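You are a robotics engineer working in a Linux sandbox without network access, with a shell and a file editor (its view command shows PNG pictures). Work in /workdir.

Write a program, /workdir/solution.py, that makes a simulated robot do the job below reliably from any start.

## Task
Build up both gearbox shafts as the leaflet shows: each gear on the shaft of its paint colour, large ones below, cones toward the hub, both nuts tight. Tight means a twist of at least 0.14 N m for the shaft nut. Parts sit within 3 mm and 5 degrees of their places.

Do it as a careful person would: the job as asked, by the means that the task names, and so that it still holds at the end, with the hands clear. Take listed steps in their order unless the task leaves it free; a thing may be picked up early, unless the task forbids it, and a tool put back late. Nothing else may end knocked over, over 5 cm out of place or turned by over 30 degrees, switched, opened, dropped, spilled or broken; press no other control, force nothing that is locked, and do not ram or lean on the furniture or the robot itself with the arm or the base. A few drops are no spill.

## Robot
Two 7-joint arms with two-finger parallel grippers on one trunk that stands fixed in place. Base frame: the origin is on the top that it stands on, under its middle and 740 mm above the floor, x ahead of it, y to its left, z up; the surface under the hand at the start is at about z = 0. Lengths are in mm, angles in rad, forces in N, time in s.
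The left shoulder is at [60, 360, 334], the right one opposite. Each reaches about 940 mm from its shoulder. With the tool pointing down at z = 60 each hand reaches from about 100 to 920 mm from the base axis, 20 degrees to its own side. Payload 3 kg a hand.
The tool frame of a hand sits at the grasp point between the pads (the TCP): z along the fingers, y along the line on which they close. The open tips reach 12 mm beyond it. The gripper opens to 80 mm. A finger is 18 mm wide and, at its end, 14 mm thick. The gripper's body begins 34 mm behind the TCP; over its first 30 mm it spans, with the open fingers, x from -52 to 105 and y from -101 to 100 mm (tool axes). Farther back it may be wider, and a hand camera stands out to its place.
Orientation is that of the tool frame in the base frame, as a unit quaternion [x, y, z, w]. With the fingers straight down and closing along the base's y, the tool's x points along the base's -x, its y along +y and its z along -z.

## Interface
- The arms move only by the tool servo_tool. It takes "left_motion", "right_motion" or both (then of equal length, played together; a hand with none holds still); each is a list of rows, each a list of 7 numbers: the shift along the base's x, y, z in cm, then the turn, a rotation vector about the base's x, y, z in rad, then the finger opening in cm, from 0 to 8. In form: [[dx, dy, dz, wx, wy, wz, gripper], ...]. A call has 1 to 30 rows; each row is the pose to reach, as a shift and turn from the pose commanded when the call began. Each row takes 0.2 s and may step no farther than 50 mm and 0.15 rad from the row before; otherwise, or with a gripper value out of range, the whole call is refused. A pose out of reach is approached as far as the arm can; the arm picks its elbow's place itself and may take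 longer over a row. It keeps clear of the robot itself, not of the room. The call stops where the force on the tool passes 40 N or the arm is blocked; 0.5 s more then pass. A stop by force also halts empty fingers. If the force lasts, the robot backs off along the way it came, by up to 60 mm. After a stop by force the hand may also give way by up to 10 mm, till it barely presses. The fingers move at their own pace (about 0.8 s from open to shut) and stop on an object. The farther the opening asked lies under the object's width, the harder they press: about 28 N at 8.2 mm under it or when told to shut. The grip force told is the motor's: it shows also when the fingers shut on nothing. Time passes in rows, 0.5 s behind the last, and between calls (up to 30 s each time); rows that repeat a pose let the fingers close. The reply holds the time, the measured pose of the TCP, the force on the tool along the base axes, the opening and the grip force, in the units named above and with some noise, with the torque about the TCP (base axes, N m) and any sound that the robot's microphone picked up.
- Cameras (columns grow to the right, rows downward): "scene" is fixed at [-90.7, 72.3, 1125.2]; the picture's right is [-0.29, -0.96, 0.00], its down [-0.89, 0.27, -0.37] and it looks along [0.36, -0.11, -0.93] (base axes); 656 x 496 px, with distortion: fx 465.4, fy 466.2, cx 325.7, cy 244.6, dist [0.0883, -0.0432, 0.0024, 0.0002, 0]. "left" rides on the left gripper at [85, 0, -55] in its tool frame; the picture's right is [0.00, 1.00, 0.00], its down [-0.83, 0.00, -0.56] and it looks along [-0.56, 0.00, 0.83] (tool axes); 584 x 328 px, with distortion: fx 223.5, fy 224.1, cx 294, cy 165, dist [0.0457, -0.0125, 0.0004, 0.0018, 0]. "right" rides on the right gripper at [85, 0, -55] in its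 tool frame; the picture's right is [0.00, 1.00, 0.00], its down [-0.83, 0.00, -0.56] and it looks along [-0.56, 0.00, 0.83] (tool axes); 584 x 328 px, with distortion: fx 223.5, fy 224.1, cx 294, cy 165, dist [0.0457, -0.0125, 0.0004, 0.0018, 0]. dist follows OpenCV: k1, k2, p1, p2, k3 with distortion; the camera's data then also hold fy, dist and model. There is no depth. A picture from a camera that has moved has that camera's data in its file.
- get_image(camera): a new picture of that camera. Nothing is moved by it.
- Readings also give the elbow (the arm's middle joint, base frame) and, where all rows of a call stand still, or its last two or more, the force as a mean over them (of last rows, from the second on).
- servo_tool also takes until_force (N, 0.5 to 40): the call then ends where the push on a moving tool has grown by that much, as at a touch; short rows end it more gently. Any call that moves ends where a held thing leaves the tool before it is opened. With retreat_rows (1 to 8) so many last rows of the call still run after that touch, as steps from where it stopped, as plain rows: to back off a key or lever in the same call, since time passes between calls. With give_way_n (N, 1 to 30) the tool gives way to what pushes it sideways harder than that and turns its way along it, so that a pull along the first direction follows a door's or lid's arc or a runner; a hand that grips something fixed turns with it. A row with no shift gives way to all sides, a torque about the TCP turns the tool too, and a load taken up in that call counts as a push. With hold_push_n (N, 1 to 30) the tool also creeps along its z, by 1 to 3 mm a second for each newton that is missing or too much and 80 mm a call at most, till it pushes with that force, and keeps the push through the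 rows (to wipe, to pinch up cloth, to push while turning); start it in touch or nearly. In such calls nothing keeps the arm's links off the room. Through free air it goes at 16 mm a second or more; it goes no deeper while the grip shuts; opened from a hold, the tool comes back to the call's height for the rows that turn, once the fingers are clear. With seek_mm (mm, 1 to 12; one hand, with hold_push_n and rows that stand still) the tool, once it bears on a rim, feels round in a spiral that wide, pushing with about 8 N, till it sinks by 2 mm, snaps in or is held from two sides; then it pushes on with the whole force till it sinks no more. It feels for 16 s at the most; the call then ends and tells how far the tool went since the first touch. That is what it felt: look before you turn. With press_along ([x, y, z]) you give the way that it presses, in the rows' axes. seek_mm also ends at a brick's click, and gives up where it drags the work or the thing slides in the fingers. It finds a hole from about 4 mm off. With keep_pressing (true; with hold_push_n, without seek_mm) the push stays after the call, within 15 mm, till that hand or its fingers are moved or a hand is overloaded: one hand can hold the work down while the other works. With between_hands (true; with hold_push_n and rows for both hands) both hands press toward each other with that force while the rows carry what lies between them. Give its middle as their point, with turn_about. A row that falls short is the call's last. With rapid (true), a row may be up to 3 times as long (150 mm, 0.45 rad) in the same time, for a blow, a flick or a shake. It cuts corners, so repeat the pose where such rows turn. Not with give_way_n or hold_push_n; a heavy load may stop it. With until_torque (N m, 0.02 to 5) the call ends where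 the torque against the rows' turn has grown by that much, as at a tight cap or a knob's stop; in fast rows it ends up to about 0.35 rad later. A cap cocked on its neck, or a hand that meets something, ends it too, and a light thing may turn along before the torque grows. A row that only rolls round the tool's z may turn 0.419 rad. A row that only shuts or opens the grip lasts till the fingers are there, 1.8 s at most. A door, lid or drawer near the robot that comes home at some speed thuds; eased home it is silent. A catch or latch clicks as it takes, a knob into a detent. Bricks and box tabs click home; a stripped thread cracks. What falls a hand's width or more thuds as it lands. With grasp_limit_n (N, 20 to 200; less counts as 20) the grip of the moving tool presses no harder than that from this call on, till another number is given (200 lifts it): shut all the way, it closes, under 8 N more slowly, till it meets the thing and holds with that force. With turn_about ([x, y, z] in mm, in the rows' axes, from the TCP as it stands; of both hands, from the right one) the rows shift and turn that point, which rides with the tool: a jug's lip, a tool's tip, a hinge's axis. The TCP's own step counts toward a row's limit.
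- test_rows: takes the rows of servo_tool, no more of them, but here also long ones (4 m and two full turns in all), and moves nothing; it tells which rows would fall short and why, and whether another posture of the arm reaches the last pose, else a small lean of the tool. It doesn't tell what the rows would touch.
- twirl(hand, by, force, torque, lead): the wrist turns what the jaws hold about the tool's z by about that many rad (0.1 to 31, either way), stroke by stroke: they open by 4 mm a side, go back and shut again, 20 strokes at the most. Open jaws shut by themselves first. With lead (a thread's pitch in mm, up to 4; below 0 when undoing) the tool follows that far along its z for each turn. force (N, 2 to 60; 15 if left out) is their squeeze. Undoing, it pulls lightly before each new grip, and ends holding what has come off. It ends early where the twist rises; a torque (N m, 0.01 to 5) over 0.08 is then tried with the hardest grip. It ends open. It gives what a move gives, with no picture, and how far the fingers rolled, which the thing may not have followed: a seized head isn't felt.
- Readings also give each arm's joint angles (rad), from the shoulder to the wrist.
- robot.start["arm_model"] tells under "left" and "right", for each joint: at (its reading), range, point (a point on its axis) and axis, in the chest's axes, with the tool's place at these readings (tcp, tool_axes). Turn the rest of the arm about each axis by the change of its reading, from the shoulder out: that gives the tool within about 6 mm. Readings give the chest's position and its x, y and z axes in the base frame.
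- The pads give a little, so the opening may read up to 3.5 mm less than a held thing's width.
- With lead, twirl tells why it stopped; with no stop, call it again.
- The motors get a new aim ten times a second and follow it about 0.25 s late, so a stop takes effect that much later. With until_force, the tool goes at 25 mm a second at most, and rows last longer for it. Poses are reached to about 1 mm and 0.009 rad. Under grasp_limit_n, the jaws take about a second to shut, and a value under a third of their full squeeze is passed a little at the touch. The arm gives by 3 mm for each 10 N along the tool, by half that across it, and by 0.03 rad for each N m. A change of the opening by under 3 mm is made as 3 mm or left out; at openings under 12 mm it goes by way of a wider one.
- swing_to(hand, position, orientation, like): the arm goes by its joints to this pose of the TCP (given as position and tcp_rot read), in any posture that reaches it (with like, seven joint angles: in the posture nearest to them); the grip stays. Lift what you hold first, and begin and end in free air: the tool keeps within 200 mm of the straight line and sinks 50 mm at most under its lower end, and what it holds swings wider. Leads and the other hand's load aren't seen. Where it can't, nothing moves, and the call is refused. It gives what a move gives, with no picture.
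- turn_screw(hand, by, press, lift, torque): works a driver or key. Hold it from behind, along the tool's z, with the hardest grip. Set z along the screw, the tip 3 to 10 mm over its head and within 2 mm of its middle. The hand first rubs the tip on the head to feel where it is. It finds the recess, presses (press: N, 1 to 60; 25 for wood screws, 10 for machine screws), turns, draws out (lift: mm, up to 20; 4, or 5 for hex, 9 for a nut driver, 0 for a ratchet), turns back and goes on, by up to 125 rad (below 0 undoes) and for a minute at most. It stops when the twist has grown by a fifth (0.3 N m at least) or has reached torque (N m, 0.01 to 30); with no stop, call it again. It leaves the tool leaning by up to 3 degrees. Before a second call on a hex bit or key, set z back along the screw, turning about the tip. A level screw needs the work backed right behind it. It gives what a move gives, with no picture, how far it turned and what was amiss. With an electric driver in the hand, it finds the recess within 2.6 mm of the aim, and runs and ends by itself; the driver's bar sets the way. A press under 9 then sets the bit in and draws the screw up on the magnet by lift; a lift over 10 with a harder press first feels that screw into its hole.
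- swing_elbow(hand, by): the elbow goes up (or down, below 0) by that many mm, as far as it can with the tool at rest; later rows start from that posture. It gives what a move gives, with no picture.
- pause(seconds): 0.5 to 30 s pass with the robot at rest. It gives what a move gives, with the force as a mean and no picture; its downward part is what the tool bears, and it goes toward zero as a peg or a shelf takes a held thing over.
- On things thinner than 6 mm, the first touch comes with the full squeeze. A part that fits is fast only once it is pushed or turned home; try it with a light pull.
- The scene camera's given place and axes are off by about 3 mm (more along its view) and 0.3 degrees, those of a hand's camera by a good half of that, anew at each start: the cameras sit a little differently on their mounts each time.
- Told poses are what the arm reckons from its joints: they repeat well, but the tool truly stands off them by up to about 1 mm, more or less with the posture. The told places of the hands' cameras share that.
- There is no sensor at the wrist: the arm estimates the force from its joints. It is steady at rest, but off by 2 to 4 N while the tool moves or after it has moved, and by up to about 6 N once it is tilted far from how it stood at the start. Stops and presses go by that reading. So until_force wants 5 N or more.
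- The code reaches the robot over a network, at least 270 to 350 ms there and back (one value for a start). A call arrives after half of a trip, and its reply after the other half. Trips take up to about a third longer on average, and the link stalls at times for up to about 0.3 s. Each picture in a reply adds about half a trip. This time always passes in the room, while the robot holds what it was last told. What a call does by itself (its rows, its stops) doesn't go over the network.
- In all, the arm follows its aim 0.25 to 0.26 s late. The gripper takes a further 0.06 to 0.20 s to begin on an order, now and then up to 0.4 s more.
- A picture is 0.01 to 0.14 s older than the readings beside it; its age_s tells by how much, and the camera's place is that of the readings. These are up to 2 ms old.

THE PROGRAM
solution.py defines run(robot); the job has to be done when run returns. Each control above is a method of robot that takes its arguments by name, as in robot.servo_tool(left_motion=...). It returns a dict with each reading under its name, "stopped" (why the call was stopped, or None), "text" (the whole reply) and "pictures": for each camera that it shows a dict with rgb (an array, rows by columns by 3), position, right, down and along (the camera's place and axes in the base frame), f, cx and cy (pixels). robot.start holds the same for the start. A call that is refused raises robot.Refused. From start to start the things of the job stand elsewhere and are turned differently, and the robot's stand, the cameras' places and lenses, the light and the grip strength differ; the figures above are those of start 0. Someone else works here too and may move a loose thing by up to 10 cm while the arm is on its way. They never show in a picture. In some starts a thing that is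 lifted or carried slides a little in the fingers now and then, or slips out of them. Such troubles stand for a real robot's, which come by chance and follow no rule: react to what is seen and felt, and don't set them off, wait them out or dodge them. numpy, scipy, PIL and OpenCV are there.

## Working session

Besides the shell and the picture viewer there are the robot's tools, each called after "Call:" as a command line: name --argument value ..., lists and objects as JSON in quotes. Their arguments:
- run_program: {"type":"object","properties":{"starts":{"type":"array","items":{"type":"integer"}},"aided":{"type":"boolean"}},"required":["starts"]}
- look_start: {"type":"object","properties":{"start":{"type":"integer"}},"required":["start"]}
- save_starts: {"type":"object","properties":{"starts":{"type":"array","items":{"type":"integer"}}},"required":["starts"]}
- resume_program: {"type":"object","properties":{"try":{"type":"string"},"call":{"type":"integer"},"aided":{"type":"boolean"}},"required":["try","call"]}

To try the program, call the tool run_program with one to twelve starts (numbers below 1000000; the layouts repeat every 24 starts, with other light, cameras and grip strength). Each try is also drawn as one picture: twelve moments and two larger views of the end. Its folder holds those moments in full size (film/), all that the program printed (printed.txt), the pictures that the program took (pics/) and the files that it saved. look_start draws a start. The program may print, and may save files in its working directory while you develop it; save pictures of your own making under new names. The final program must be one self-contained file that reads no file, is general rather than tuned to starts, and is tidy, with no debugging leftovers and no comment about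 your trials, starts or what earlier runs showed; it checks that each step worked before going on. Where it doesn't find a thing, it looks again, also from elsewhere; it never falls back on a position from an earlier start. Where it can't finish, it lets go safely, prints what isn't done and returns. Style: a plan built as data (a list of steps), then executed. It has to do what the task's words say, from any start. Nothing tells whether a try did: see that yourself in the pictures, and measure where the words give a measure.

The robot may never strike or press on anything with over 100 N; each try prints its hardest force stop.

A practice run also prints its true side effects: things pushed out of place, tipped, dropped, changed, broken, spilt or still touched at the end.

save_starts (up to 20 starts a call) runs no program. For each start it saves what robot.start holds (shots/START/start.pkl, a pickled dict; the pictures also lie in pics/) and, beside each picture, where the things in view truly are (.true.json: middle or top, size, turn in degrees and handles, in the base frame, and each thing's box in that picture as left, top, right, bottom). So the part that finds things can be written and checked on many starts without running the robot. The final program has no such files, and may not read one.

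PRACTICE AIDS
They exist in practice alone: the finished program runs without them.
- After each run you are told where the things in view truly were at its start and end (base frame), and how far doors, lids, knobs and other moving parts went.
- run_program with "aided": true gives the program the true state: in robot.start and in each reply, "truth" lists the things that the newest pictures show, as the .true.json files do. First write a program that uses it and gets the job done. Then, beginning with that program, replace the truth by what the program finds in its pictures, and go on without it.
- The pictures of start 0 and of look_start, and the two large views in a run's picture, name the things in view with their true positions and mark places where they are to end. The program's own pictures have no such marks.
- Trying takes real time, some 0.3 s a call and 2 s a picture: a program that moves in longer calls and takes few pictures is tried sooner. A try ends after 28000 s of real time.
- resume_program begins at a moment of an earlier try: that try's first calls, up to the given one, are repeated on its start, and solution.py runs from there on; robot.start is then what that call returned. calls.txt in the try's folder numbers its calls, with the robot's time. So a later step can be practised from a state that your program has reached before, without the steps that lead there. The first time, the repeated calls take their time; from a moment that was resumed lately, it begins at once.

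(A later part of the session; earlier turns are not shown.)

```bash
cd /workdir && ls . src dev && wc -l src/*.py && cat src/10_head.py src/20_kinds.py src/30_arm.py
```

```text
.:
__pycache__
dev
pics
runs
shots
solution.py
src
start0

dev:
L.py
a.png
all.png
b.png
base.py
c1.py
cam.py
consts_tmp.py
d1.py
e1.py
e10.py
e11.py
e12.py
e13.py
e14.py
e2.py
e3.py
e4.py
e5.py
e6.py
e7.py
e7b.py
e8.py
e9.py
f1.py
f2.py
f3.py
g1.py
g2.py
g3.py
geo.py
h1.py
h2.py
h3.py
h4.py
h5.py
kin.py
layouts.json
leaf.py
leaf0.png
leaf1.png
leaf2.png
leaf3.png
leaf4.png
leaf5.png
leaf6.png
leaf7.png
leaf8.png
leaf9.png
lib1.py
m0.png
m1.png
mk.sh
mkrooms.py
mont.py
o.png
ortho.py
res.sh
rooms.json
s1.py
src_w5
t1.py
t2.py
t3.py
t4.py
t5.py
t6.py
tab.py
v.py
v2.py
w1.py
w2.py
w3.py
w4.py
w5.py
wrap.py
x1.py
x2.py

src:
10_head.py
20_kinds.py
30_arm.py
40_motion.py
50_view.py
60_find.py
70_job.py
80_plan.py
   51 src/10_head.py
  128 src/20_kinds.py
  186 src/30_arm.py
  228 src/40_motion.py
  199 src/50_view.py
  178 src/60_find.py
  467 src/70_job.py
   37 src/80_plan.py
 1474 total
"""Builds up both gearbox shafts as the leaflet shows.

The hand cameras survey the bench and measure the shafts. Each part is then looked at
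from close by, picked up, measured in the fingers, threaded on its shaft and checked on
its seat. Last, the nuts are run down and tightened. Lengths are in mm, angles in rad.
"""
from contextlib import suppress
from dataclasses import dataclass, field, replace

import cv2
import numpy as np
from scipy.ndimage import gaussian_filter
from scipy.optimize import least_squares
from scipy.sparse.csgraph import dijkstra
from scipy.spatial.transform import Rotation

HANDS = ("left", "right")
UP = np.array([0.0, 0.0, 1.0])


class Trouble(Exception):
    """A step did not go as it should."""


class NoWay(Trouble):
    """No arm can get to a pose."""


def unit(v):
    v = np.asarray(v, float)
    return v / np.linalg.norm(v, axis=-1, keepdims=True)


def turn(rotvec):
    return Rotation.from_rotvec(rotvec).as_matrix()


def tool_axes(yaw, tilt=0.0):
    """Fingers down, turned by yaw and tilted about the line of closing (camera up if > 0)."""
    return turn([0, 0, yaw]) @ turn([0, tilt, 0]) @ np.diag([-1.0, 1.0, -1.0])


def yaw_of(axes):
    return np.arctan2(-axes[0, 1], axes[1, 1])


def beads(start, end, radius):
    """A row of spheres (x, y, z, radius) that fills a capsule."""
    count = int(np.ceil(np.linalg.norm(np.subtract(end, start)) / radius)) + 1
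    return np.column_stack([np.linspace(start, end, count), np.full(count, radius)])


# ---------------------------------------------------------------- the things of the job

LEAFLET_WIDTH, LEAFLET_HEIGHT, LEAFLET_LEAN = 420.0, 265.0, np.radians(63)
PLATE_HALF, PLATE_TOP = np.array([136.0, 56.0]), 14.0
SHAFT_TOP, SHAFT_SPACING = 138.0, 140.0
LOWER_EDGE = np.array([-9.0, 0.0, 12.0])        # of the finger tips when the tool is tilted, in the tool frame

# Red, green and blue of a face and of a wall, as shares of the bench top's colour.
MATERIALS = {
    "steel": ((0.77, 0.82, 0.96), (0.42, 0.44, 0.50)),
    "iron": ((0.38, 0.41, 0.48), (0.22, 0.23, 0.26)),
    "black": ((0.26, 0.28, 0.33), (0.22, 0.23, 0.24)),
    "brass": ((0.68, 0.54, 0.26), (0.45, 0.35, 0.17)),
    "gold": ((0.72, 0.66, 0.40), (0.46, 0.39, 0.19)),
    "yellow": ((1.28, 1.08, 0.42), (0.95, 0.78, 0.25)),
    "blue": ((0.22, 0.38, 0.98), (0.14, 0.24, 0.62)),
    "red": ((0.48, 0.18, 0.20), (0.48, 0.18, 0.20))}


@dataclass(eq=False)
class Kind:
    """A round thing, the way up it has on the shaft. Heights count from its foot."""
    name: str
    drums: list                 # inner radius, outer radius, foot, top, material
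    rims: list                  # radius and height of the circles that show as edges
    walls: list = ()            # radius, foot and top of the walls that show as edges
    count: int = 1
    grip_width: float = 0.0
    tip_height: float = 0.0     # how low the finger tips go to grip it
    upside_down: tuple = None   # those two for the thing on its head, unless both its ends are alike
    side_tilt: float = np.pi / 2

    def __post_init__(self):
        self.solids = np.array([drum[:4] for drum in self.drums], float)
        self.bore, self.radius = self.solids[:, 0].min(), self.solids[:, 1].max()
        self.height = self.solids[:, 3].max()

    def inverted(self):
        if self.upside_down is None:
            return self
        drums = [(inner, outer, self.height - top, self.height - foot, material)
                 for inner, outer, foot, top, material in self.drums]
        return Kind(self.name, drums, [], grip_width=self.upside_down[0], tip_height=self.upside_down[1])

    def depth(self, up):
        """How far below its foot the thing reaches, for a direction given in its own axes."""
        return (self.solids[:, 1:2] * np.hypot(*up[:2]) - self.solids[:, 2:] * up[2]).max()


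def large_gear(colour, radius):
    return Kind(f"large {colour} gear",
                [(11.2, 17.1, 0, 27.5, "steel"), (17.1, 23.5, 0, 19, "iron"), (23.5, radius - 11, 0, 14, "iron"),
                 (radius - 11, radius - 5, 0, 14, colour), (radius - 5, radius - 1, 0, 14, "iron")],
                rims=[(radius - 10.8, 14), (radius - 4.9, 14), (15.4, 27.5), (11.2, 26.5)],
                grip_width=46, tip_height=14.7, upside_down=(2 * radius, 14))


def small_gear(colour, radius):
    return Kind(f"small {colour} gear",
                [(11.2, 14.5, 0, 27.5, "steel"), (14.5, 17.1, 0, 8.5, "steel"), (14.5, 23.5, 8.5, 13.5, "iron"),
                 (14.5, radius - 11, 13.5, 27.5, "iron"), (radius - 11, radius - 5, 13.5, 27.5, colour),
                 (radius - 5, radius - 1, 13.5, 27.5, "iron")],
                rims=[(radius - 11.1, 27.5), (radius - 4.8, 27.5), (11.3, 26.5)],
                grip_width=2 * radius, tip_height=14, upside_down=(2 * radius, 2))


def shaft_kind(colour):
    return Kind(f"{colour} shaft",
                [(0, 46, 0, 14, "black"), (0, 28.3, 14, 32.4, colour), (0, 15.2, 32.4, 40, "steel"),
                 (0, 11, 40, 119, "steel"), (0, 8, 119, SHAFT_TOP - 0.5, "steel")],
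                rims=[(6.9, SHAFT_TOP), (28.3, 32.4), (28.3, 14)],
                walls=[(8, 124, 135), (11, 44, 116), (28.3, 16, 30)])


BEARING = Kind("bearing", [(11.2, 15.5, 0, 14, "steel"), (15.5, 21, 0, 14, "red"), (21, 25, 0, 14, "steel")],
               rims=[(15.7, 13.6), (20.9, 13.6), (25.1, 13.6), (25, 0.2), (11.4, 0.7)],
               count=2, grip_width=49, tip_height=4.5)
RING = Kind("synchro ring", [(17.8, 23.4, 0, 8, "brass")],
            rims=[(17.6, 6.8), (17.8, 0.5), (23, 7.3), (23, 0.5)], count=4, grip_width=47, tip_height=1.5)
HUB = Kind("synchro hub", [(11.2, 24, 4, 18, "iron"), (24, 30, 0, 22, "black")],
           rims=[(11.3, 17.2), (30, 22), (30, 0.1), (25.8, 22.2)], count=2, grip_width=60, tip_height=8)
NUT = Kind("shaft nut", [(8.1, 15.2, 0, 2, "gold"), (8.1, 12.6, 2, 13, "gold")],
           rims=[(8.2, 13.2), (15.4, 0.6)], count=2, grip_width=24, tip_height=3.5,
           upside_down=(30, 5), side_tilt=1.8)
LARGE = {"yellow": large_gear("yellow", 42), "blue": large_gear("blue", 36)}
SMALL = {"yellow": small_gear("yellow", 30), "blue": small_gear("blue", 27)}
KINDS = [BEARING, RING, HUB, NUT, *LARGE.values(), *SMALL.values()]
SHAFTS = {colour: shaft_kind(colour) for colour in ("yellow", "blue")}


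@dataclass(eq=False)
class Part:
    """A loose part: the place of its foot and its axes. One that has fallen may lie in any way."""
    kind: Kind
    place: np.ndarray
    axes: np.ndarray = field(default_factory=lambda: np.eye(3))
    fallen: bool = False

    def middle(self):
        return self.place + self.kind.height / 2 * self.axes[:, 2]

    def drum(self):
        """An upright drum round the part: place, radius and top."""
        lean = np.hypot(*self.axes[2, :2])
        return (self.middle(), np.hypot(self.kind.radius, self.kind.height / 2 * lean),
                self.place[2] + self.kind.depth(-self.axes[2]))

    def inverted(self):
        """The same part, with its head taken for its foot."""
        return Part(self.kind.inverted(), self.place + self.kind.height * self.axes[:, 2], self.axes * [1, -1, -1])

    def grip(self, yaw, tilt):
        """The pose of a tool that grips the part, turned and tilted so in the part's axes."""
        axes, side = tool_axes(yaw, tilt), 1 if tilt >= 0 else -1
        edge = self.kind.tip_height * UP + 9 * side * max(np.cos(2 * tilt), -0.5) ** 3 * np.cross(axes[:, 1], UP)
        return self.place + self.axes @ (edge - axes @ (LOWER_EDGE * [side, 1, 1])), self.axes @ axes


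@dataclass(eq=False)
class Shaft:
    colour: str
    place: np.ndarray
    stack: list = field(default_factory=list)       # kind and seat of what is on it
    measured: dict = field(default_factory=dict)    # its place as each arm reckons it

    def drums(self):
        return [(14, SHAFT_TOP), (30, 33)] + [(kind.radius, seat + kind.height) for kind, seat in self.stack]

# ---------------------------------------------------------------- arms and room

# Capsules (link, start, end, radius) from the arm's foot, with all joints at zero.
LINK_SHAPES = [
    (0, (-85, 0, 55), (0, 0, 55), 72), (0, (0, 0, 110), (0, 0, 140), 61),
    (1, (0, 0, 190), (0, -70, 334), 58), (2, (0, 70, 334), (0, 0, 480), 58),
    (3, (0, 0, 530), (82, 52, 650), 58), (4, (82, -52, 650), (0, 0, 760), 58),
    (5, (0, 0, 790), (0, 10, 830), 56), (5, (0, 50, 860), (0, 90, 960), 34),
    (5, (0, 76, 1034), (0, 76, 1034), 54), (6, (0, 0, 1034), (0, 0, 1034), 52),
    (6, (-88, 0, 1000), (-88, 0, 1110), 46)]
# Capsules in the tool frame: palm, body, wrist handle, camera with its stalk.
HAND_SHAPES = [
    ((0, -82, -54), (0, 82, -54), 21), ((0, -72, -88), (0, 72, -88), 32),
    ((0, -65, -122), (0, 65, -122), 26), ((40, 0, -85), (85, 0, -57), 18), ((85, -8, -57), (85, 8, -57), 20)]
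# Small spheres on the outer face of the box that sits on the hand, opposite the camera.
HAND_BOX = np.array([(-49, y, z, 3) for y in (-18, 0, 18) for z in (-46, -60, -75)], float)
# The camera mast between the arms, in the base frame.
MAST = np.vstack([
    beads((0, 0, 10), (0, 0, 35), 55), beads((0, 0, 70), (0, 0, 90), 32),
    beads((-110, 0, 115), (46, 0, 115), 26), beads((-10, 0, 130), (-165, 0, 720), 28),
    beads((-165, 0, 720), (-165, 0, 900), 28), beads((-150, 0, 1000), (-150, 0, 1000), 130)])
REACH_LIMIT_X = 745.0


class Arm:
    """Kinematics and rough shape of one arm; every method takes a batch of postures."""

    def __init__(self, start, hand):
        model = start["arm_model"][hand]
        chest, axes = np.array(start["chest position"]), np.array(start["chest axes"])
        self.at = np.array(model["at"])
        self.low, self.high = np.array(model["range"]).T
        self.points = chest + np.array(model["point"]) @ axes
        self.axes = unit(np.array(model["axis"]) @ axes)
        self.tcp = chest + np.array(model["tcp"]) @ axes
        self.tool = Rotation.from_matrix((np.array(model["tool_axes"]) @ axes).T).as_matrix()
        self.foot = self.points[0] * [1, 1, 0]
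        self.side = np.sign(self.foot[1])

        turns, shifts = self.links(np.zeros(7))
        centres, radii, owners = [], [], []
        for link, *capsule in LINK_SHAPES:
            row = beads(*capsule)
            centres.append((row[:, :3] + self.foot - shifts[0, link]) @ turns[0, link])
            radii.append(row[:, 3])
            owners += [link] * len(row)
        for capsule in HAND_SHAPES:
            row = beads(*capsule)
            centres.append(self.tcp + row[:, :3] @ self.tool.T)
            radii.append(row[:, 3])
            owners += [7] * len(row)
        self.centres, self.radii, self.owners = np.vstack(centres), np.hstack(radii), np.array(owners)

    def links(self, q):
        """How each link has turned and shifted since the start."""
        q = np.atleast_2d(q)
        turns, shifts = [np.tile(np.eye(3), (len(q), 1, 1))], [np.zeros((len(q), 3))]
        for j in range(7):
            step = turn(np.outer(q[:, j] - self.at[j], self.axes[j]))
            offset = self.points[j] - step @ self.points[j]
            shifts.append(shifts[-1] + np.einsum("nab,nb->na", turns[-1], offset))
            turns.append(turns[-1] @ step)
        return np.stack(turns, 1), np.stack(shifts, 1)

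    def pose(self, q):
        turns, shifts = self.links(q)
        return turns[:, 7] @ self.tcp + shifts[:, 7], turns[:, 7] @ self.tool

    def spheres(self, q):
        turns, shifts = self.links(q)
        return np.einsum("nkab,kb->nka", turns[:, self.owners], self.centres) + shifts[:, self.owners]

    def slack(self, q):
        """The distance to the nearest joint limit."""
        return np.minimum(q - self.low, self.high - q).min(-1)

    def linearise(self, q, position, axes):
        """How far the tool is from the poses, and how the joints move it (300 mm count as 1 rad)."""
        turns, shifts = self.links(q)
        tcp = turns[:, 7] @ self.tcp + shifts[:, 7]
        twist = Rotation.from_matrix(axes @ (turns[:, 7] @ self.tool).transpose(0, 2, 1))
        lines = np.einsum("njab,jb->nja", turns[:, :7], self.axes)
        pivots = np.einsum("njab,jb->nja", turns[:, :7], self.points) + shifts[:, :7]
        return (np.hstack([(position - tcp) / 300, twist.as_rotvec()]),
                np.concatenate([np.cross(lines, tcp[:, None] - pivots) / 300, lines], 2))

    def solve(self, position, axes, q, steps=40):
        """Postures near q that put the tool at the poses, and which of them get there."""
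        q = np.array(np.atleast_2d(q), float)
        for left in range(steps, 0, -1):
            error, jac = self.linearise(q, position, axes)
            inverse = jac @ np.linalg.inv(jac.transpose(0, 2, 1) @ jac + 1e-4 * np.eye(6))
            ease = np.maximum(self.low + 0.35 - q, 0) - np.maximum(q - self.high + 0.35, 0)
            ease *= 0.5 * (left > 4)
            step = ease + np.einsum("nja,na->nj", inverse, error - np.einsum("nja,nj->na", jac, ease))
            step /= np.maximum(1, np.abs(step).max(1, keepdims=True) / 0.4)
            q = np.clip(q + step, self.low + 0.02, self.high - 0.02)
        return q, np.linalg.norm(self.linearise(q, position, axes)[0], axis=1) < 2e-3

    def shifted(self, start, shift):
        """Postures with the tool shifted; it may lean a little where that spares the joints."""
        q, (position, axes) = start, self.pose(start)
        weight = np.array([100, 100, 100, 3, 3, 10])
        for _ in range(5):
            error, jac = self.linearise(q, position + shift, axes)
            pull = np.einsum("nja,na->nj", jac * weight, error * weight) + start - q
            normal = (jac * weight) @ (jac * weight).transpose(0, 2, 1) + np.eye(7)
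            q = q + np.linalg.solve(normal, pull[..., None])[..., 0]
        return q

    def bearing(self, position):
        return np.arctan2(position[1] - self.foot[1], position[0] - self.foot[0])

    def seed(self, position, yaw):
        """A first guess with the elbow up."""
        bearing = self.bearing(position)
        middle = (self.low[6] + self.high[6]) / 2
        roll = (self.side * (yaw - bearing) - middle + np.pi) % (2 * np.pi) - np.pi + middle
        return np.array([-self.side * bearing, 0.2, 0.0, 2.1, 0.0, 0.85, roll])


@dataclass
class Room:
    """What the arms have to keep clear of."""
    leaflet: np.ndarray = None
    shafts: dict = field(default_factory=dict)
    loose: list = field(default_factory=list)

    def leaflet_gap(self, points):
        if self.leaflet is None:
            return np.maximum(470 - points[..., 0], points[..., 2] - LEAFLET_HEIGHT)
        x, y, z = np.moveaxis((points - [*self.leaflet[:2], 0]) @ turn([0, 0, self.leaflet[2]]), -1, 0)
        front = z * np.cos(LEAFLET_LEAN) - x * np.sin(LEAFLET_LEAN)
        across = np.maximum(front, z - LEAFLET_HEIGHT)
        aside = np.abs(y) - LEAFLET_WIDTH / 2
        return np.hypot(np.maximum(across, 0), np.maximum(aside, 0)) + np.minimum(np.maximum(across, aside), 0)

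    def gap(self, points, skip=None):
        """The distance from points to the nearest thing on the bench, but for skip."""
        gap = np.minimum(self.leaflet_gap(points), REACH_LIMIT_X - points[..., 0])
        drums = [part.drum() for part in self.loose if part is not skip]
        for shaft in self.shafts.values():
            if shaft is not skip:
                drums += [(shaft.place, *drum) for drum in shaft.drums()]
        for place, radius, top in drums:
            out = np.linalg.norm(points[..., :2] - place[:2], axis=-1) - radius
            over = points[..., 2] - top
            gap = np.minimum(gap, np.hypot(np.maximum(out, 0), np.maximum(over, 0)))
        if self.shafts:
            middle, axes = self.plate()
            beyond = np.abs((points - middle) @ axes) - [*PLATE_HALF, PLATE_TOP]
            gap = np.minimum(gap, np.linalg.norm(np.maximum(beyond, 0), axis=-1))
        return gap

    def plate(self):
        a, b = (shaft.place * [1, 1, 0] for shaft in self.shafts.values())
        return (a + b) / 2, np.column_stack([unit(b - a), np.cross(UP, unit(b - a)), UP])

    def blocks(self):
        """The corners of convex blocks round everything but the loose parts."""
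        blocks = [prism(bead[:3], bead[3], -0.7 * bead[3], 0.7 * bead[3]) for bead in MAST if bead[2] < 400]
        if self.leaflet is not None:
            depth = LEAFLET_HEIGHT / np.tan(LEAFLET_LEAN)
            corners = np.array([(x, side * (LEAFLET_WIDTH / 2 + 5), z) for side in (-1, 1)
                                for x, z in ((-4, 0), (depth, LEAFLET_HEIGHT), (depth + 60, 0))])
            blocks.append(corners @ turn([0, 0, self.leaflet[2]]).T + [*self.leaflet[:2], 0])
        if self.shafts:
            middle, axes = self.plate()
            corners = np.array([(x, y, z) for x in (-1, 1) for y in (-1, 1) for z in (0, 1)])
            blocks.append(corners * [*PLATE_HALF + 2, PLATE_TOP] @ axes.T + middle)
        for shaft in self.shafts.values():
            blocks += [prism(shaft.place, radius + 2, 0, top) for radius, top in shaft.drums()]
        return blocks


def prism(place, radius, low, high):
    angles = np.linspace(0, 2 * np.pi, 12, endpoint=False)
    return place + np.array([(radius * np.cos(a), radius * np.sin(a), z) for a in angles for z in (low, high)])


def sphere_gap(centres, radii, others, other_radii):
    """The least gap between two sets of spheres, for each posture."""
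    between = np.linalg.norm(centres[:, :, None] - others[:, None], axis=-1)
    return (between - radii[:, None] - other_radii).min((1, 2))
```

```bash
cd /workdir && cat src/40_motion.py src/50_view.py
```

```text
# ---------------------------------------------------------------- moving

PARKED = np.array([-1.2, -0.2, 0.0, 2.2, 0.0, 1.14, 0.0])
FULLY_OPEN = 80.0


def other(hand):
    return "right" if hand == "left" else "left"


@dataclass
class Way:
    """A pose of a tool, and the posture from which it goes there in a straight line."""
    hand: str
    position: np.ndarray
    axes: np.ndarray
    start: np.ndarray
    merit: float
    part: Part = None       # the part to grip, and the same with that end up which the hand comes from
    end: Part = None

    def is_like(self, way):
        return np.linalg.norm(self.position - way.position) < 10 and np.abs(self.axes - way.axes).max() < 0.1


class Mover:
    """Moves the hands, and keeps the latest readings."""

    def __init__(self, robot, room):
        self.robot, self.room, self.reading = robot, room, robot.start
        self.arms = {hand: Arm(robot.start, hand) for hand in HANDS}
        self.aim = {hand: self.pose(hand) for hand in HANDS}
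        self.asked = {hand: FULLY_OPEN for hand in HANDS}
        self.load = {hand: None for hand in HANDS}
        self.random = np.random.default_rng(0)

    def pose(self, hand):
        return (np.array(self.reading[f"{hand}_position"], float),
                Rotation.from_quat(self.reading[f"{hand}_tcp_rot"]).as_matrix())

    def posture(self, hand):
        return np.array(self.reading[f"{hand}_joint angles"], float)

    def width(self, hand):
        return self.reading[f"{hand}_grip_width"]

    def call(self, control, **arguments):
        try:
            reply = getattr(self.robot, control)(**arguments)
        except self.robot.Refused as refusal:
            raise Trouble(f"{control} was refused: {refusal}") from None
        self.reading = {**self.reading, **reply}
        return reply

    def margin(self, hand, q, opening=None, skip=None, idle_posture=None):
        """How much room to spare (mm, below 0 for too little) the arm has in each posture."""
        arm, idle = self.arms[hand], self.arms[other(hand)]
        idle_posture = self.posture(other(hand)) if idle_posture is None else idle_posture
        centres, radii = arm.spheres(q), arm.radii
        half = (self.width(hand) if opening is None else opening) / 2 + 7
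        tips = np.vstack([beads((0, side * half, 2), (0, side * half, -24), 10) for side in (-1, 1)])
        if self.load[hand] is not None:
            tips = np.vstack([tips, self.load[hand]])
        corners = np.array([(x, side * (half + y), 12) for x in (-9, 9) for y in (-7, 5) for side in (-1, 1)])
        position, axes = arm.pose(q)
        tip_centres, box, corners = (position[:, None] + np.einsum("nab,kb->nka", axes, points[:, :3])
                                     for points in (tips, HAND_BOX, corners))
        near, far, end = arm.owners <= 2, arm.owners >= 3, arm.owners >= 5
        moving = np.concatenate([centres[:, far], tip_centres, box], 1)
        moving_radii = np.hstack([radii[far], tips[:, 3], HAND_BOX[:, 3]])
        return np.min([
            sphere_gap(centres[:, end], radii[end], centres[:, near], radii[near]) - 32,
            sphere_gap(moving, moving_radii, idle.spheres(idle_posture), idle.radii) - 36,
            sphere_gap(moving, moving_radii, MAST[None, :, :3], MAST[:, 3]) - 3,
            (self.room.gap(centres[:, far], skip) - radii[far]).min(1) - 10,
            (centres[:, far, 2] - radii[far]).min(1) - 5,
            2 * (self.room.gap(tip_centres, skip) - tips[:, 3]).min(1) - 6,
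            2 * (self.room.gap(box) - HAND_BOX[:, 3]).min(1) - 6,
            5 * (box[..., 2] - HAND_BOX[:, 3]).min(1),
            30 * (np.minimum(corners[..., 2], self.room.gap(corners, skip)).min(1) - 0.5),
            300 * (arm.slack(q) - 0.03)], 0)

    def stopovers(self, hand, ends, count):
        """Clear postures that a swing may pass through: over its ends, and scattered between them."""
        arm = self.arms[hand]
        places, axes, seeds = [], [], []
        for q in ends:
            (position,), (now,) = arm.pose(q)
            outward = unit((position - arm.foot) * [1, 1, 0])
            for rise in (40, 100, 180):
                for out in (-80, 0, 70, 150):
                    places.append(position + rise * UP + out * outward)
                    axes.append(now)
                    seeds.append(q)
        q, found = arm.solve(np.array(places), np.array(axes), np.array(seeds), 20)
        share = np.clip(self.random.uniform(-0.3, 1.3, (count, 3)), 0, 1)[:, [0, 1, 1, 1, 2, 2, 2]]
        scattered = (ends[0] + share * (ends[1] - ends[0])
                     + self.random.uniform(0, 1, (count, 1)) * [0, -0.6, 0, -0.4, 0, 0, 0]
                     + self.random.normal(size=(count, 7)) * [0.25, 0.2, 0.2, 0.2, 0.2, 0.25, 0.3])
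        q = np.vstack([q[found], scattered])
        return q[(self.margin(hand, q) > 15) & (arm.pose(q)[1][:, 2, 2] < max(-0.6, arm.pose(ends)[1][:, 2, 2].max() + 0.1))]

    def swing_is_clear(self, hand, start, end):
        share = np.linspace(0, 1, max(8, int(np.abs(end - start).max() / 0.04)))
        q = start + share[:, None] * (end - start)
        path, axes = self.arms[hand].pose(q)
        line = path[0] + share[:, None] * (path[-1] - path[0])
        if np.linalg.norm(path - line, axis=1).max() > 180 or path[:, 2].min() < line[:, 2].min() - 8:
            return False
        if self.load[hand] is not None and axes[:, 2, 2].max() > max(-0.6, axes[[0, -1], 2, 2].max() + 0.2):
            return False
        margin = self.margin(hand, q)
        travelled = np.linalg.norm(path - path[0], axis=1), np.linalg.norm(path - path[-1], axis=1)
        wanted = np.minimum(margin[0] - 3 + 0.1 * travelled[0], margin[-1] - 3 + 0.1 * travelled[1])
        return bool((margin >= np.minimum(wanted, 15)).all())

    def route(self, hand, nodes, barred):
        """The shortest chain of clear swings from the first node to the second, or None."""
        cost = np.linalg.norm((nodes[:, None] - nodes) * [1.5, 1.5, 1, 1, 0.7, 0.7, 0.4], axis=-1)
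        cost = 0.8 + cost + 0.15 * cost ** 2
        cleared = set()
        for _ in range(250):
            toward = dijkstra(cost, indices=1, return_predecessors=True)[1]
            chain = [0]
            while chain[-1] > 1 or chain == [0]:
                chain.append(toward[chain[-1]])
            if chain[-1] < 0:
                break
            for a, b in zip(chain, chain[1:]):
                refused = any(np.allclose(nodes[[a, b]], pair, atol=0.05) for pair in barred)
                if (a, b) not in cleared and (refused or not self.swing_is_clear(hand, nodes[a], nodes[b])):
                    cost[a, b] = cost[b, a] = 0
                    break
                cleared.add((a, b))
            else:
                return nodes[chain]
        return None

    def swing(self, hand, goal):
        """Goes by the joints to a posture, round whatever is in the way; tells whether it got there."""
        barred = []
        for count in (0, 100, 200, 200, 400, 400):
            nodes = np.array([self.posture(hand), goal])
            if np.abs(nodes[0] - goal).max() < 0.02:
                return True
            if count:
                nodes = np.vstack([nodes, self.stopovers(hand, nodes, count)])
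            chain = self.route(hand, nodes, barred)
            if chain is None:
                continue
            for q in chain[1:]:
                if not self.try_swing(hand, q):
                    barred.append(np.array([self.posture(hand), q]))
                    break
            else:
                return True
            if sum(np.array_equal(end, goal) for _, end in barred) > 1:
                break
        return False

    def try_swing(self, hand, q):
        (position,), (axes,) = self.arms[hand].pose(q)
        try:
            self.call("swing_to", hand=hand, position=position.tolist(), like=q.tolist(),
                      orientation=Rotation.from_matrix(axes).as_quat().tolist())
        except Trouble:
            return False
        self.aim[hand] = position, axes
        if self.reading["stopped"]:
            self.aim[hand] = self.pose(hand)
            raise Trouble(f"the {hand} arm was stopped: {self.reading['stopped']}")
        return True

    def rows(self, hand, position, axes, pace):
        start, start_axes = self.aim[hand]
        shift, twist = position - start, Rotation.from_matrix(axes @ start_axes.T).as_rotvec()
        count = int(np.clip(np.ceil(max(np.linalg.norm(shift) / pace, np.linalg.norm(twist) / 0.12)), 1, 26))
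        return [[*(shift * i / count / 10).tolist(), *(twist * i / count).tolist(), self.asked[hand] / 10]
                for i in range(1, count + 1)]

    def glide(self, hand, position=None, axes=None, opening=None, pace=25, rest=0, **options):
        """Moves the tool in a straight line; tells whether it got there."""
        position = self.aim[hand][0] if position is None else np.asarray(position, float)
        axes = self.aim[hand][1] if axes is None else axes
        if opening is not None:
            self.asked[hand] = float(np.clip(opening, 0, FULLY_OPEN))
        rows = self.rows(hand, position, axes, pace)
        self.call("servo_tool", **{f"{hand}_motion": rows + rows[-1:] * rest}, **options)
        arrived = not self.reading["stopped"] and np.linalg.norm(self.pose(hand)[0] - position) < 3
        self.aim[hand] = self.pose(hand) if self.reading["stopped"] else (position, axes)
        return arrived

    def posture_for(self, hand, position, axes, seed):
        q, found = self.arms[hand].solve(np.asarray(position, float), axes, seed)
        if not found[0]:
            raise Trouble(f"the {hand} hand cannot reach {np.round(position)}")
        return q[0]

    def ways(self, hand, poses, opening, skip):
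        """The clear ways to some poses, each given as (position, axes, way back, demerit)."""
        arm = self.arms[hand]
        positions, axes, backs, demerits = (np.array(column) for column in zip(*poses))
        q, found = arm.solve(positions, axes, [arm.seed(position, yaw_of(tool)) for position, tool, *_ in poses])
        found &= (np.abs(q[:, 4]) < 1.6) & (q[:, 5] > 0.4 * np.abs(q[:, 4]) - 0.1)
        if not found.any():
            return []
        q, positions, axes, backs, demerits = (column[found] for column in (q, positions, axes, backs, demerits))
        starts = arm.shifted(q, backs)
        margin = np.minimum(*(self.margin(hand, each, opening, skip, PARKED) for each in (q, starts)))
        merits = (np.minimum(margin, 30) + 40 * np.minimum(np.minimum(arm.slack(q), arm.slack(starts)), 0.3)
                  - np.abs(q - [0, 0, 0, 0, 0, 0, -0.8]) @ [0, 0, 5, 0, 6, 0, 1] - demerits)
        return [Way(hand, positions[i], axes[i], starts[i], merits[i]) for i in np.flatnonzero(margin > 0)]

    def begin(self, ways, opening=None):
        """Goes to the start of the best of some ways that can be reached, and returns that way."""
        for way in sorted(ways, key=lambda way: -way.merit)[:5]:
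            self.park(other(way.hand))
            if opening is not None and abs(self.width(way.hand) - opening) > 3:
                self.glide(way.hand, opening=opening)
            if self.swing(way.hand, way.start):
                return way
        raise NoWay("no hand finds a clear way there")

    def park(self, hand):
        if np.abs(self.posture(hand) - PARKED).max() > 0.2 and not self.swing(hand, PARKED):
            raise Trouble(f"the {hand} arm finds no clear way back")


# ---------------------------------------------------------------- pictures

class View:
    """A picture with its camera. A mount is a correction (shift, turn) in the camera's axes."""

    def __init__(self, picture, mount=None, tool=None):
        self.picture = picture
        self.rgb = picture["rgb"].astype(np.float32)
        self.told = Rotation.from_matrix(np.array([picture[a] for a in ("right", "down", "along")]).T).as_matrix()
        self.set_mount(np.zeros(6) if mount is None else mount)
        tones = np.sqrt(self.rgb)
        self.gradients = [gaussian_filter(tones, (0.8, 0.8, 0), order) for order in ((0, 1, 0), (1, 0, 0))]
        self.free = np.ones(self.rgb.shape[:2], np.uint8)
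        if tool is not None:
            self.mask_fingers(*tool)

    def set_mount(self, mount):
        self.centre = np.array(self.picture["position"], float) + self.told @ mount[:3]
        self.axes = self.told @ turn(mount[3:])

    def mask_fingers(self, position, axes, opening, holding=False):
        """Leaves out what the fingers hide; of a thing between them, only their near halves hide any."""
        inside = 0 if holding else -2
        for side in (-1, 1):
            corners = np.array([(x, side * (opening / 2 + y), z) for x in (4 if holding else -12, 12)
                                for y, z in ((inside, 14), (17, 14), (inside, -14), (5, -45), (36, -45))])
            outline = cv2.convexHull(self.project(position + corners @ axes.T).astype(np.int32))
            cv2.fillConvexPoly(self.free, outline, 0)

    def project(self, points):
        lens = self.picture
        local = (points - self.centre) @ self.axes
        flat = np.clip(local[..., :2] / np.maximum(local[..., 2:], 1e-3), -1.5, 1.5)
        x, y = flat[..., 0], flat[..., 1]
        k1, k2, p1, p2, k3 = lens.get("dist", np.zeros(5))
        r2 = x * x + y * y
        gain = 1 + r2 * (k1 + r2 * (k2 + r2 * k3))
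        u = x * gain + 2 * p1 * x * y + p2 * (r2 + 2 * x * x)
        v = y * gain + 2 * p2 * x * y + p1 * (r2 + 2 * y * y)
        return np.stack([u * lens["f"] + lens["cx"], v * lens.get("fy", lens["f"]) + lens["cy"]], -1)

    @staticmethod
    def sample(image, pixels):
        if not len(pixels):
            return np.zeros(pixels.shape[:-1] + image.shape[2:], np.float32)
        flat = pixels.reshape(len(pixels), -1, 2).astype(np.float32)
        values = cv2.remap(image, flat, None, cv2.INTER_LINEAR, borderMode=cv2.BORDER_CONSTANT)
        return values.reshape(pixels.shape[:-1] + image.shape[2:])

    def shows(self, pixels):
        return self.sample(self.free.astype(np.float32), pixels) > 0.99

    def slope(self, pixels, normals):
        """How fast the colour changes along the normals."""
        across, down = (self.sample(gradient, pixels) for gradient in self.gradients)
        return np.linalg.norm(across * normals[..., :1] + down * normals[..., 1:], axis=-1)


def cast(solids, origins, rays):
    """For each drum: how far the rays go until they meet it (inf if never), and if that is on a face."""
    inner, outer, low, high = np.float32(solids.T).reshape(4, -1, *[1] * (rays.ndim - 1))
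    (x, y, z), (u, v, w) = np.float32(np.moveaxis(origins, -1, 0)), np.float32(np.moveaxis(rays, -1, 0)) + 1e-6
    flat = u * u + v * v
    nearest = -(x * u + y * v) / flat
    aside = (x * v - y * u) ** 2 / flat
    hole, body = (np.sqrt(np.maximum(radius ** 2 - aside, 0) / flat) for radius in (inner, outer))
    first, last = np.minimum((low - z) / w, (high - z) / w), np.maximum((low - z) / w, (high - z) / w)
    entry = np.maximum(np.maximum(first, nearest - body), 0)
    entry = np.where((entry > nearest - hole) & (entry < nearest + hole), nearest + hole, entry)
    return np.where(entry < np.minimum(last, nearest + body), entry, np.inf), entry == first


@dataclass
class Sighting:
    """A thing as it may stand in a picture; screens are drums round its axis that hide some of it."""
    view: View
    kind: Kind
    place: np.ndarray
    axes: np.ndarray = field(default_factory=lambda: np.eye(3))
    screens: list = ()

    def project(self, points):
        return self.view.project(self.place + points @ self.axes.T)

    def outline(self):
        """Points on the edges that can be seen (in the thing's own axes), their pixels and normals."""
        eye = (self.view.centre - self.place) @ self.axes
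        points, along = [], []
        for radius, height in self.kind.rims:
            angle = np.linspace(0, 2 * np.pi, 48, endpoint=False)
            points.append(np.column_stack([radius * np.cos(angle), radius * np.sin(angle), np.full(48, height)]))
            along.append(np.cross(UP, points[-1]) / radius)
        for radius, low, high in self.kind.walls:
            graze = np.arccos(min(1, radius / np.hypot(*eye[:2])))
            for angle in np.arctan2(eye[1], eye[0]) + np.array([-graze, graze]):
                foot = radius * np.array([np.cos(angle), np.sin(angle), 0])
                points.append(np.linspace(foot + low * UP, foot + high * UP, int((high - low) / 2.5) + 2))
                along.append(np.tile(UP, (len(points[-1]), 1)))
        points, along = np.vstack(points), np.vstack(along)
        solids = np.vstack([self.kind.solids + [0.7, -0.7, 0.7, -0.7], *self.screens])
        seen = np.isinf(cast(solids, points, eye - points)[0]).all(0) & self.view.shows(self.project(points))
        pixels = self.project(points[seen])
        tangents = unit(self.project(points[seen] + 0.1 * along[seen]) - pixels)
        return points[seen], pixels, tangents[:, ::-1] * [1, -1]

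    def edges(self, search):
        """Where the picture has those edges, within search pixels of where they should be."""
        points, pixels, normals = self.outline()
        offsets = np.arange(-search - 0.25, search + 0.3, 0.25)
        strip = pixels[:, None] + offsets[:, None] * normals[:, None]
        slope = self.view.slope(strip, normals[:, None])
        peak = (slope[:, 1:-1] > slope[:, :-2]) & (slope[:, 1:-1] >= slope[:, 2:])
        rating = peak * slope[:, 1:-1] * np.exp(-0.5 * (offsets[1:-1] / search) ** 2)
        best, row = rating.argmax(1) + 1, np.arange(len(points))
        near = np.abs(offsets - offsets[best, None]) <= 1
        mass = near * np.maximum(slope - 0.7 * slope[row, best, None], 0) + 1e-9
        offset = (mass * offsets).sum(1) / mass.sum(1)
        found = self.view.shows(strip).all(1) & (rating.max(1) > 0.15)
        return Edges(points, pixels + offset[:, None] * normals, normals, found * np.minimum(slope[row, best], 1))


@dataclass
class Edges:
    points: np.ndarray
    pixels: np.ndarray
    normals: np.ndarray
    weights: np.ndarray

    def misses(self, sighting):
        return ((sighting.project(self.points) - self.pixels) * self.normals).sum(1)


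def settle(sightings, edges, start, guess, spread, slack):
    """The unknowns that lay the outlines on the edges, and the share of edges that are then met.

    sightings(unknowns) lists a Sighting for each Edges; spread tells how far off guess may be.
    """
    weights = np.hstack([found.weights for found in edges])

    def misses(values):
        return np.hstack([found.misses(sighting) for found, sighting in zip(edges, sightings(values))])

    def residuals(values):
        miss = misses(values)
        return np.hstack([weights * np.sign(miss) * np.sqrt(np.log1p((miss / slack) ** 2)), (values - guess) / spread])

    values = least_squares(residuals, start, x_scale=spread, max_nfev=12).x
    return values, ((np.abs(misses(values)) < 0.8) & (weights > 0)).sum() / max(len(weights), 30)


def fit_edges(sighting, trials, guess, spread):
    """Fits the unknowns of sighting(unknowns) to its picture, beginning with the best of the trials."""
    usual = sighting(guess)
    points, _, normals = usual.outline()
    if len(points) < 20:
        return np.array(guess), 0.0
    pixels = np.array([sighting(trial).project(points) for trial in trials])
    values = trials[np.minimum(usual.view.slope(pixels, normals), 0.8).sum(1).argmax()]
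    for search in (2.5, 1.75, 1.5):
        values, share = settle(lambda v: [sighting(v)], [sighting(values).edges(search)],
                               values, guess, spread, search / 3)
    return values, share


def lattice(*steps):
    return np.stack(np.meshgrid(*steps, indexing="ij"), -1).reshape(-1, len(steps))


def locate(view, kind, place, reach):
    """Where a thing stands upright within reach of a place, and the share of its edges that are met."""
    steps = np.arange(-reach, reach + 0.1, 0.75)
    shift, share = fit_edges(lambda v: Sighting(view, kind, place + [*v, 0]),
                             lattice(steps, steps), np.zeros(2), np.full(2, reach))
    return place + [*shift, 0], share


def calibrate(views, shafts):
    """A camera's mount and the shafts' places, from pictures of them as (view, colour)."""
    edges = []
    for view, colour in views:
        place, _ = locate(view, SHAFTS[colour], shafts[colour].place, 9)
        edges.append(Sighting(view, SHAFTS[colour], place).edges(1.5))

    def places(values):
        return {colour: shafts[colour].place + [*shift, values[6]]
                for colour, shift in zip(shafts, values[7:].reshape(2, 2))}

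    def sightings(values):
        for view, _ in views:
            view.set_mount(values[:6])
        return [Sighting(view, SHAFTS[colour], places(values)[colour]) for view, colour in views]

    guess, spread = np.zeros(11), np.array([2, 2, 2, 0.004, 0.004, 0.004, 0.5, 5, 5, 5, 5])
    values, _ = settle(sightings, edges, guess, guess, spread, 3)
    for search in (2.5, 1.5, 1.5):
        edges = [sighting.edges(search) for sighting in sightings(values)]
        values, share = settle(sightings, edges, values, guess, spread, search / 3)
    return values[:6], places(values), share
```

```bash
cd /workdir && cat src/60_find.py
```

```text
# ---------------------------------------------------------------- finding things

CELL = 2.0
BENCH_MIDDLE = np.array([330.0, 0.0])
BENCH_X, BENCH_Y = np.arange(-20, 740, CELL), np.arange(-760, 760, CELL)


def traits(shares):
    """Lightness, redness and yellowness of colours given as shares of the bench top's."""
    red, green, blue = np.moveaxis(shares, -1, 0)
    light = (red + green + blue) / 3
    return np.stack([np.minimum(light, 1.3) - 1, 3 * (red - green) / (light + 0.4),
                     2 * ((red + green) / 2 - blue) / (light + 0.4)], -1).astype(np.float32)


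def bench_colour(colours, seen, points):
    """The colour that the bare bench top has at each cell."""
    coarse, seen, points = colours[::4, ::4], seen[::4, ::4], points[::4, ::4]
    far = np.linalg.norm(points[..., :2] - BENCH_MIDDLE, axis=-1)
    sample = coarse[seen & (far <= np.quantile(far[seen], 0.4))]
    low, high = np.quantile(sample.sum(1), [0.4, 0.75])
    bench = usual = np.median(sample[(sample.sum(1) >= low) & (sample.sum(1) <= high)], 0)
    for slack in (0.35, 0.25, 0.15):
        light, red, yellow = np.moveaxis(traits(coarse / bench), -1, 0)
        bare = (seen & (np.abs(light) < slack) & (np.hypot(red, yellow) < 0.15)).astype(np.float32)[..., None]
        bench = ((cv2.GaussianBlur(coarse * bare, (0, 0), 4) + 1e-3 * usual)
                 / (cv2.GaussianBlur(bare, (0, 0), 4)[..., None] + 1e-3))
    return cv2.resize(bench, colours.shape[1::-1])


def grid(xs, ys):
    return np.stack([*np.meshgrid(xs, ys, indexing="ij"), np.zeros((len(xs), len(ys)))], -1)


def blur(image, width):
    return cv2.GaussianBlur(image, (0, 0), width / CELL)


def contrasts(looks, seen):
    """The traits with most of the broad shading taken out."""
    looks[..., 0] -= 0.85 * blur(looks[..., 0] * seen, 9) / (blur(seen, 9) + 1e-3)
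    return looks * seen[..., None] * np.float32([2, 1, 1])


def template(kind, axes, eye):
    """How a thing that lies so on the bench at the origin looks from eye, laid flat, and where."""
    lift = kind.height / 2 * abs(axes[2, 2]) + kind.radius * np.hypot(*axes[2, :2])
    place = lift * UP - kind.height / 2 * axes[:, 2]
    slant = np.linalg.norm(eye[:2]) / max(eye[2] - 2 * lift, 40)
    half = int(min(kind.radius + 14 + 2 * lift * slant, 100) / CELL)
    points = grid(*[np.arange(-half, half + 1) * CELL] * 2)
    depth, face = cast(kind.solids, (eye - place) @ axes, (points - eye) @ axes)
    drum, met = depth.argmin(0), np.isfinite(depth.min(0))
    paints = np.array([MATERIALS[name] for *_, name in kind.drums])
    out = np.linalg.norm(points, axis=-1)
    shade = 1 - 0.4 * np.exp(np.minimum(kind.radius - out, 0) / (3 + 1.2 * lift))
    shade[out < kind.bore * abs(axes[2, 2])] = 1 / (1 + 2.5 * (kind.height / max(kind.bore, 1)) ** 2)
    wall = ~np.take_along_axis(face, drum[None], 0)[0]
    colours = np.where(met[..., None], paints[drum, wall.astype(int)], shade[..., None])
    pixel = np.linalg.norm(eye) / 224
    looks = traits(blur(colours.astype(np.float32), 0.6 + 0.9 * pixel))
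    looks[..., 1:] = blur(looks[..., 1:], 1.4 * pixel)
    area = cv2.dilate(np.float32(met | (out < kind.bore)), np.ones((3, 3)), iterations=3)
    return contrasts(looks, np.ones_like(area)) * area[..., None], area


class Flat:
    """A picture laid flat on the bench, without what the convex blocks hide."""

    def __init__(self, view, blocks=()):
        self.eye, points = view.centre, grid(BENCH_X, BENCH_Y)
        pixels = view.project(points)
        seen = (view.shows(pixels) & (unit(self.eye - points)[..., 2] > 0.5)).astype(np.uint8)
        for corners in blocks:
            stretch = self.eye[2] / np.maximum(self.eye[2] - corners[:, 2:], 20)
            cells = ((self.eye + (corners - self.eye) * stretch)[:, :2] - points[0, 0, :2]) / CELL
            cv2.fillConvexPoly(seen, cv2.convexHull(cells[:, ::-1].astype(np.int32)), 0)
        self.seen = seen.astype(np.float32)
        colours = view.sample(view.rgb, pixels)
        looks = traits(colours / bench_colour(colours, seen > 0, points))
        self.white = (looks[..., 0] > 0.15) * self.seen
        self.bare = (np.abs(looks) < [0.25, 0.15, 0.15]).all(-1) * self.seen
        odd = np.minimum(np.linalg.norm(looks, axis=-1), 0.6) * self.seen
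        self.busy = blur(odd, 10) - blur(odd, 40) / (blur(self.seen, 40) + 1e-3) > 0.08
        looks = contrasts(looks, self.seen)
        self.layers = np.pad(np.dstack([looks, (looks ** 2).sum(-1), self.seen]), ((50, 50), (50, 50), (0, 0)))

    def match(self, kind, axes, where):
        """How well the thing fits (0 to 1) in each cell of where, and how much that counts."""
        fit, weight = np.zeros_like(self.seen), cv2.erode(self.seen, np.ones((15, 15)))
        size = int(self.eye[2] / 7 / CELL)
        for i, j in np.unique(np.argwhere(where & (self.seen > 0)) // size, axis=0) * size:
            tile = np.s_[i:i + size, j:j + size]
            middle = np.array([BENCH_X[tile[0]].mean(), BENCH_Y[tile[1]].mean(), 0])
            looks, area = template(kind, axes, self.eye - middle)
            own, half, (rows, columns) = (looks ** 2).sum(-1), len(area) // 2, fit[tile].shape
            window = self.layers[i + 50 - half:i + 50 + half + rows, j + 50 - half:j + 50 + half + columns]
            shared = cv2.matchTemplate(window[..., :3].copy(), looks, cv2.TM_CCORR)
            there = cv2.matchTemplate(window[..., 3].copy(), area, cv2.TM_CCORR)
            shown = cv2.matchTemplate(window[..., 4].copy(), own, cv2.TM_CCORR)
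            fit[tile] = 2 * shared / (there + shown + 1)
            weight[tile] = np.clip(2.5 * shown / own.sum() - 1.5, 0, 1)
        return cv2.dilate(fit, np.ones((3, 3))), weight


def average(values, weights):
    return sum(v * w for v, w in zip(values, weights)) / (sum(weights) + 0.02)


def busy_cells(flats):
    busy = average([flat.busy for flat in flats], [flat.seen for flat in flats]) > 0.4
    return cv2.erode(busy.astype(np.uint8), np.ones((7, 7))) > 0


def best_places(flats, kind, axes, where, count):
    """The places where a thing fits best in all pictures together, each as (fit, place)."""
    fits = average(*zip(*(flat.match(kind, axes, where) for flat in flats))) * where
    fits, places = blur(fits, 2), []
    for _ in range(count):
        i, j = np.unravel_index(fits.argmax(), fits.shape)
        places.append((float(fits[i, j]), np.array([BENCH_X[i], BENCH_Y[j], 0.0])))
        cv2.circle(fits, (int(j), int(i)), int(1.5 * kind.radius / CELL), 0, -1)
    return places


def find_bench(flats):
    """The cells of the bench top, without its rim."""
    bare = average([flat.bare for flat in flats], [flat.seen for flat in flats]) > 0.6
    _, labels, sizes, _ = cv2.connectedComponentsWithStats(cv2.erode(bare.astype(np.uint8), np.ones((5, 5))))
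    cells = np.argwhere(labels == 1 + sizes[1:, cv2.CC_STAT_AREA].argmax())
    bench = cv2.fillConvexPoly(np.zeros(bare.shape, np.uint8), cv2.convexHull(cells[:, ::-1]), 1)
    return cv2.erode(bench, np.ones((7, 7))) > 0


def find_leaflet(flats):
    """The middle of the leaflet's lower edge and its turn, or None."""
    white = average([flat.white for flat in flats], [flat.seen for flat in flats])
    cells = grid(*[np.arange(-270, 271, CELL)] * 2)
    best, leaflet = 0.4, None
    for yaw in np.arange(-0.5, 0.5, 0.02):
        x, y, _ = np.moveaxis(np.abs(cells @ turn([0, 0, yaw]) - [6, 0, 0]) * [1, 1, 0], -1, 0)
        ahead = np.abs((cells @ turn([0, 0, yaw]))[..., 0] + 10) < 8
        margin, beside = (x < 6) & (y < LEAFLET_WIDTH / 2), (x < 6) & (y > LEAFLET_WIDTH / 2) & (y < 260)
        kernel = (margin * 1.0 - beside - 0.75 * (ahead & (y < 260))) / margin.sum()
        fits = cv2.filter2D(np.float32(white), -1, kernel, borderType=cv2.BORDER_CONSTANT)
        fits[BENCH_X < 250] = 0
        i, j = np.unravel_index(fits.argmax(), fits.shape)
        if fits[i, j] > best:
            best, leaflet = fits[i, j], np.array([BENCH_X[i], BENCH_Y[j], yaw])
    return leaflet


def find_shafts(flats, where):
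    """Both shafts by their painted feet, or none."""
    where = where & (cv2.dilate(busy_cells(flats).astype(np.uint8), np.ones((15, 15))) > 0)
    yellow, blue = (best_places(flats, SHAFTS[colour], np.eye(3), where, 3) for colour in ("yellow", "blue"))
    pairs = [(a + b, first, second) for a, first in yellow for b, second in blue
             if min(a, b) > 0.45 and abs(np.linalg.norm(first - second) - SHAFT_SPACING) < 12]
    if not pairs:
        return {}
    _, first, second = max(pairs, key=lambda pair: pair[0])
    return {"yellow": Shaft("yellow", first), "blue": Shaft("blue", second)}


def find_parts(flats, where, wanted, least=0.55):
    """Loose parts, the surest first; wanted tells how many of each kind there are."""
    where = where & busy_cells(flats)
    sightings = [(fit, Part(kind, place)) for kind, count in wanted.items() if count
                 for fit, place in best_places(flats, kind, np.eye(3), where, count + 3)]
    parts = []
    for fit, part in sorted(sightings, key=lambda sighting: -sighting[0]):
        free = all(np.linalg.norm(part.place - known.place) > 0.7 * (part.kind.radius + known.kind.radius)
                   for known in parts)
        if fit > least and free and sum(known.kind is part.kind for known in parts) < wanted[part.kind]:
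            part.fit = fit
            parts.append(part)
    return parts
```

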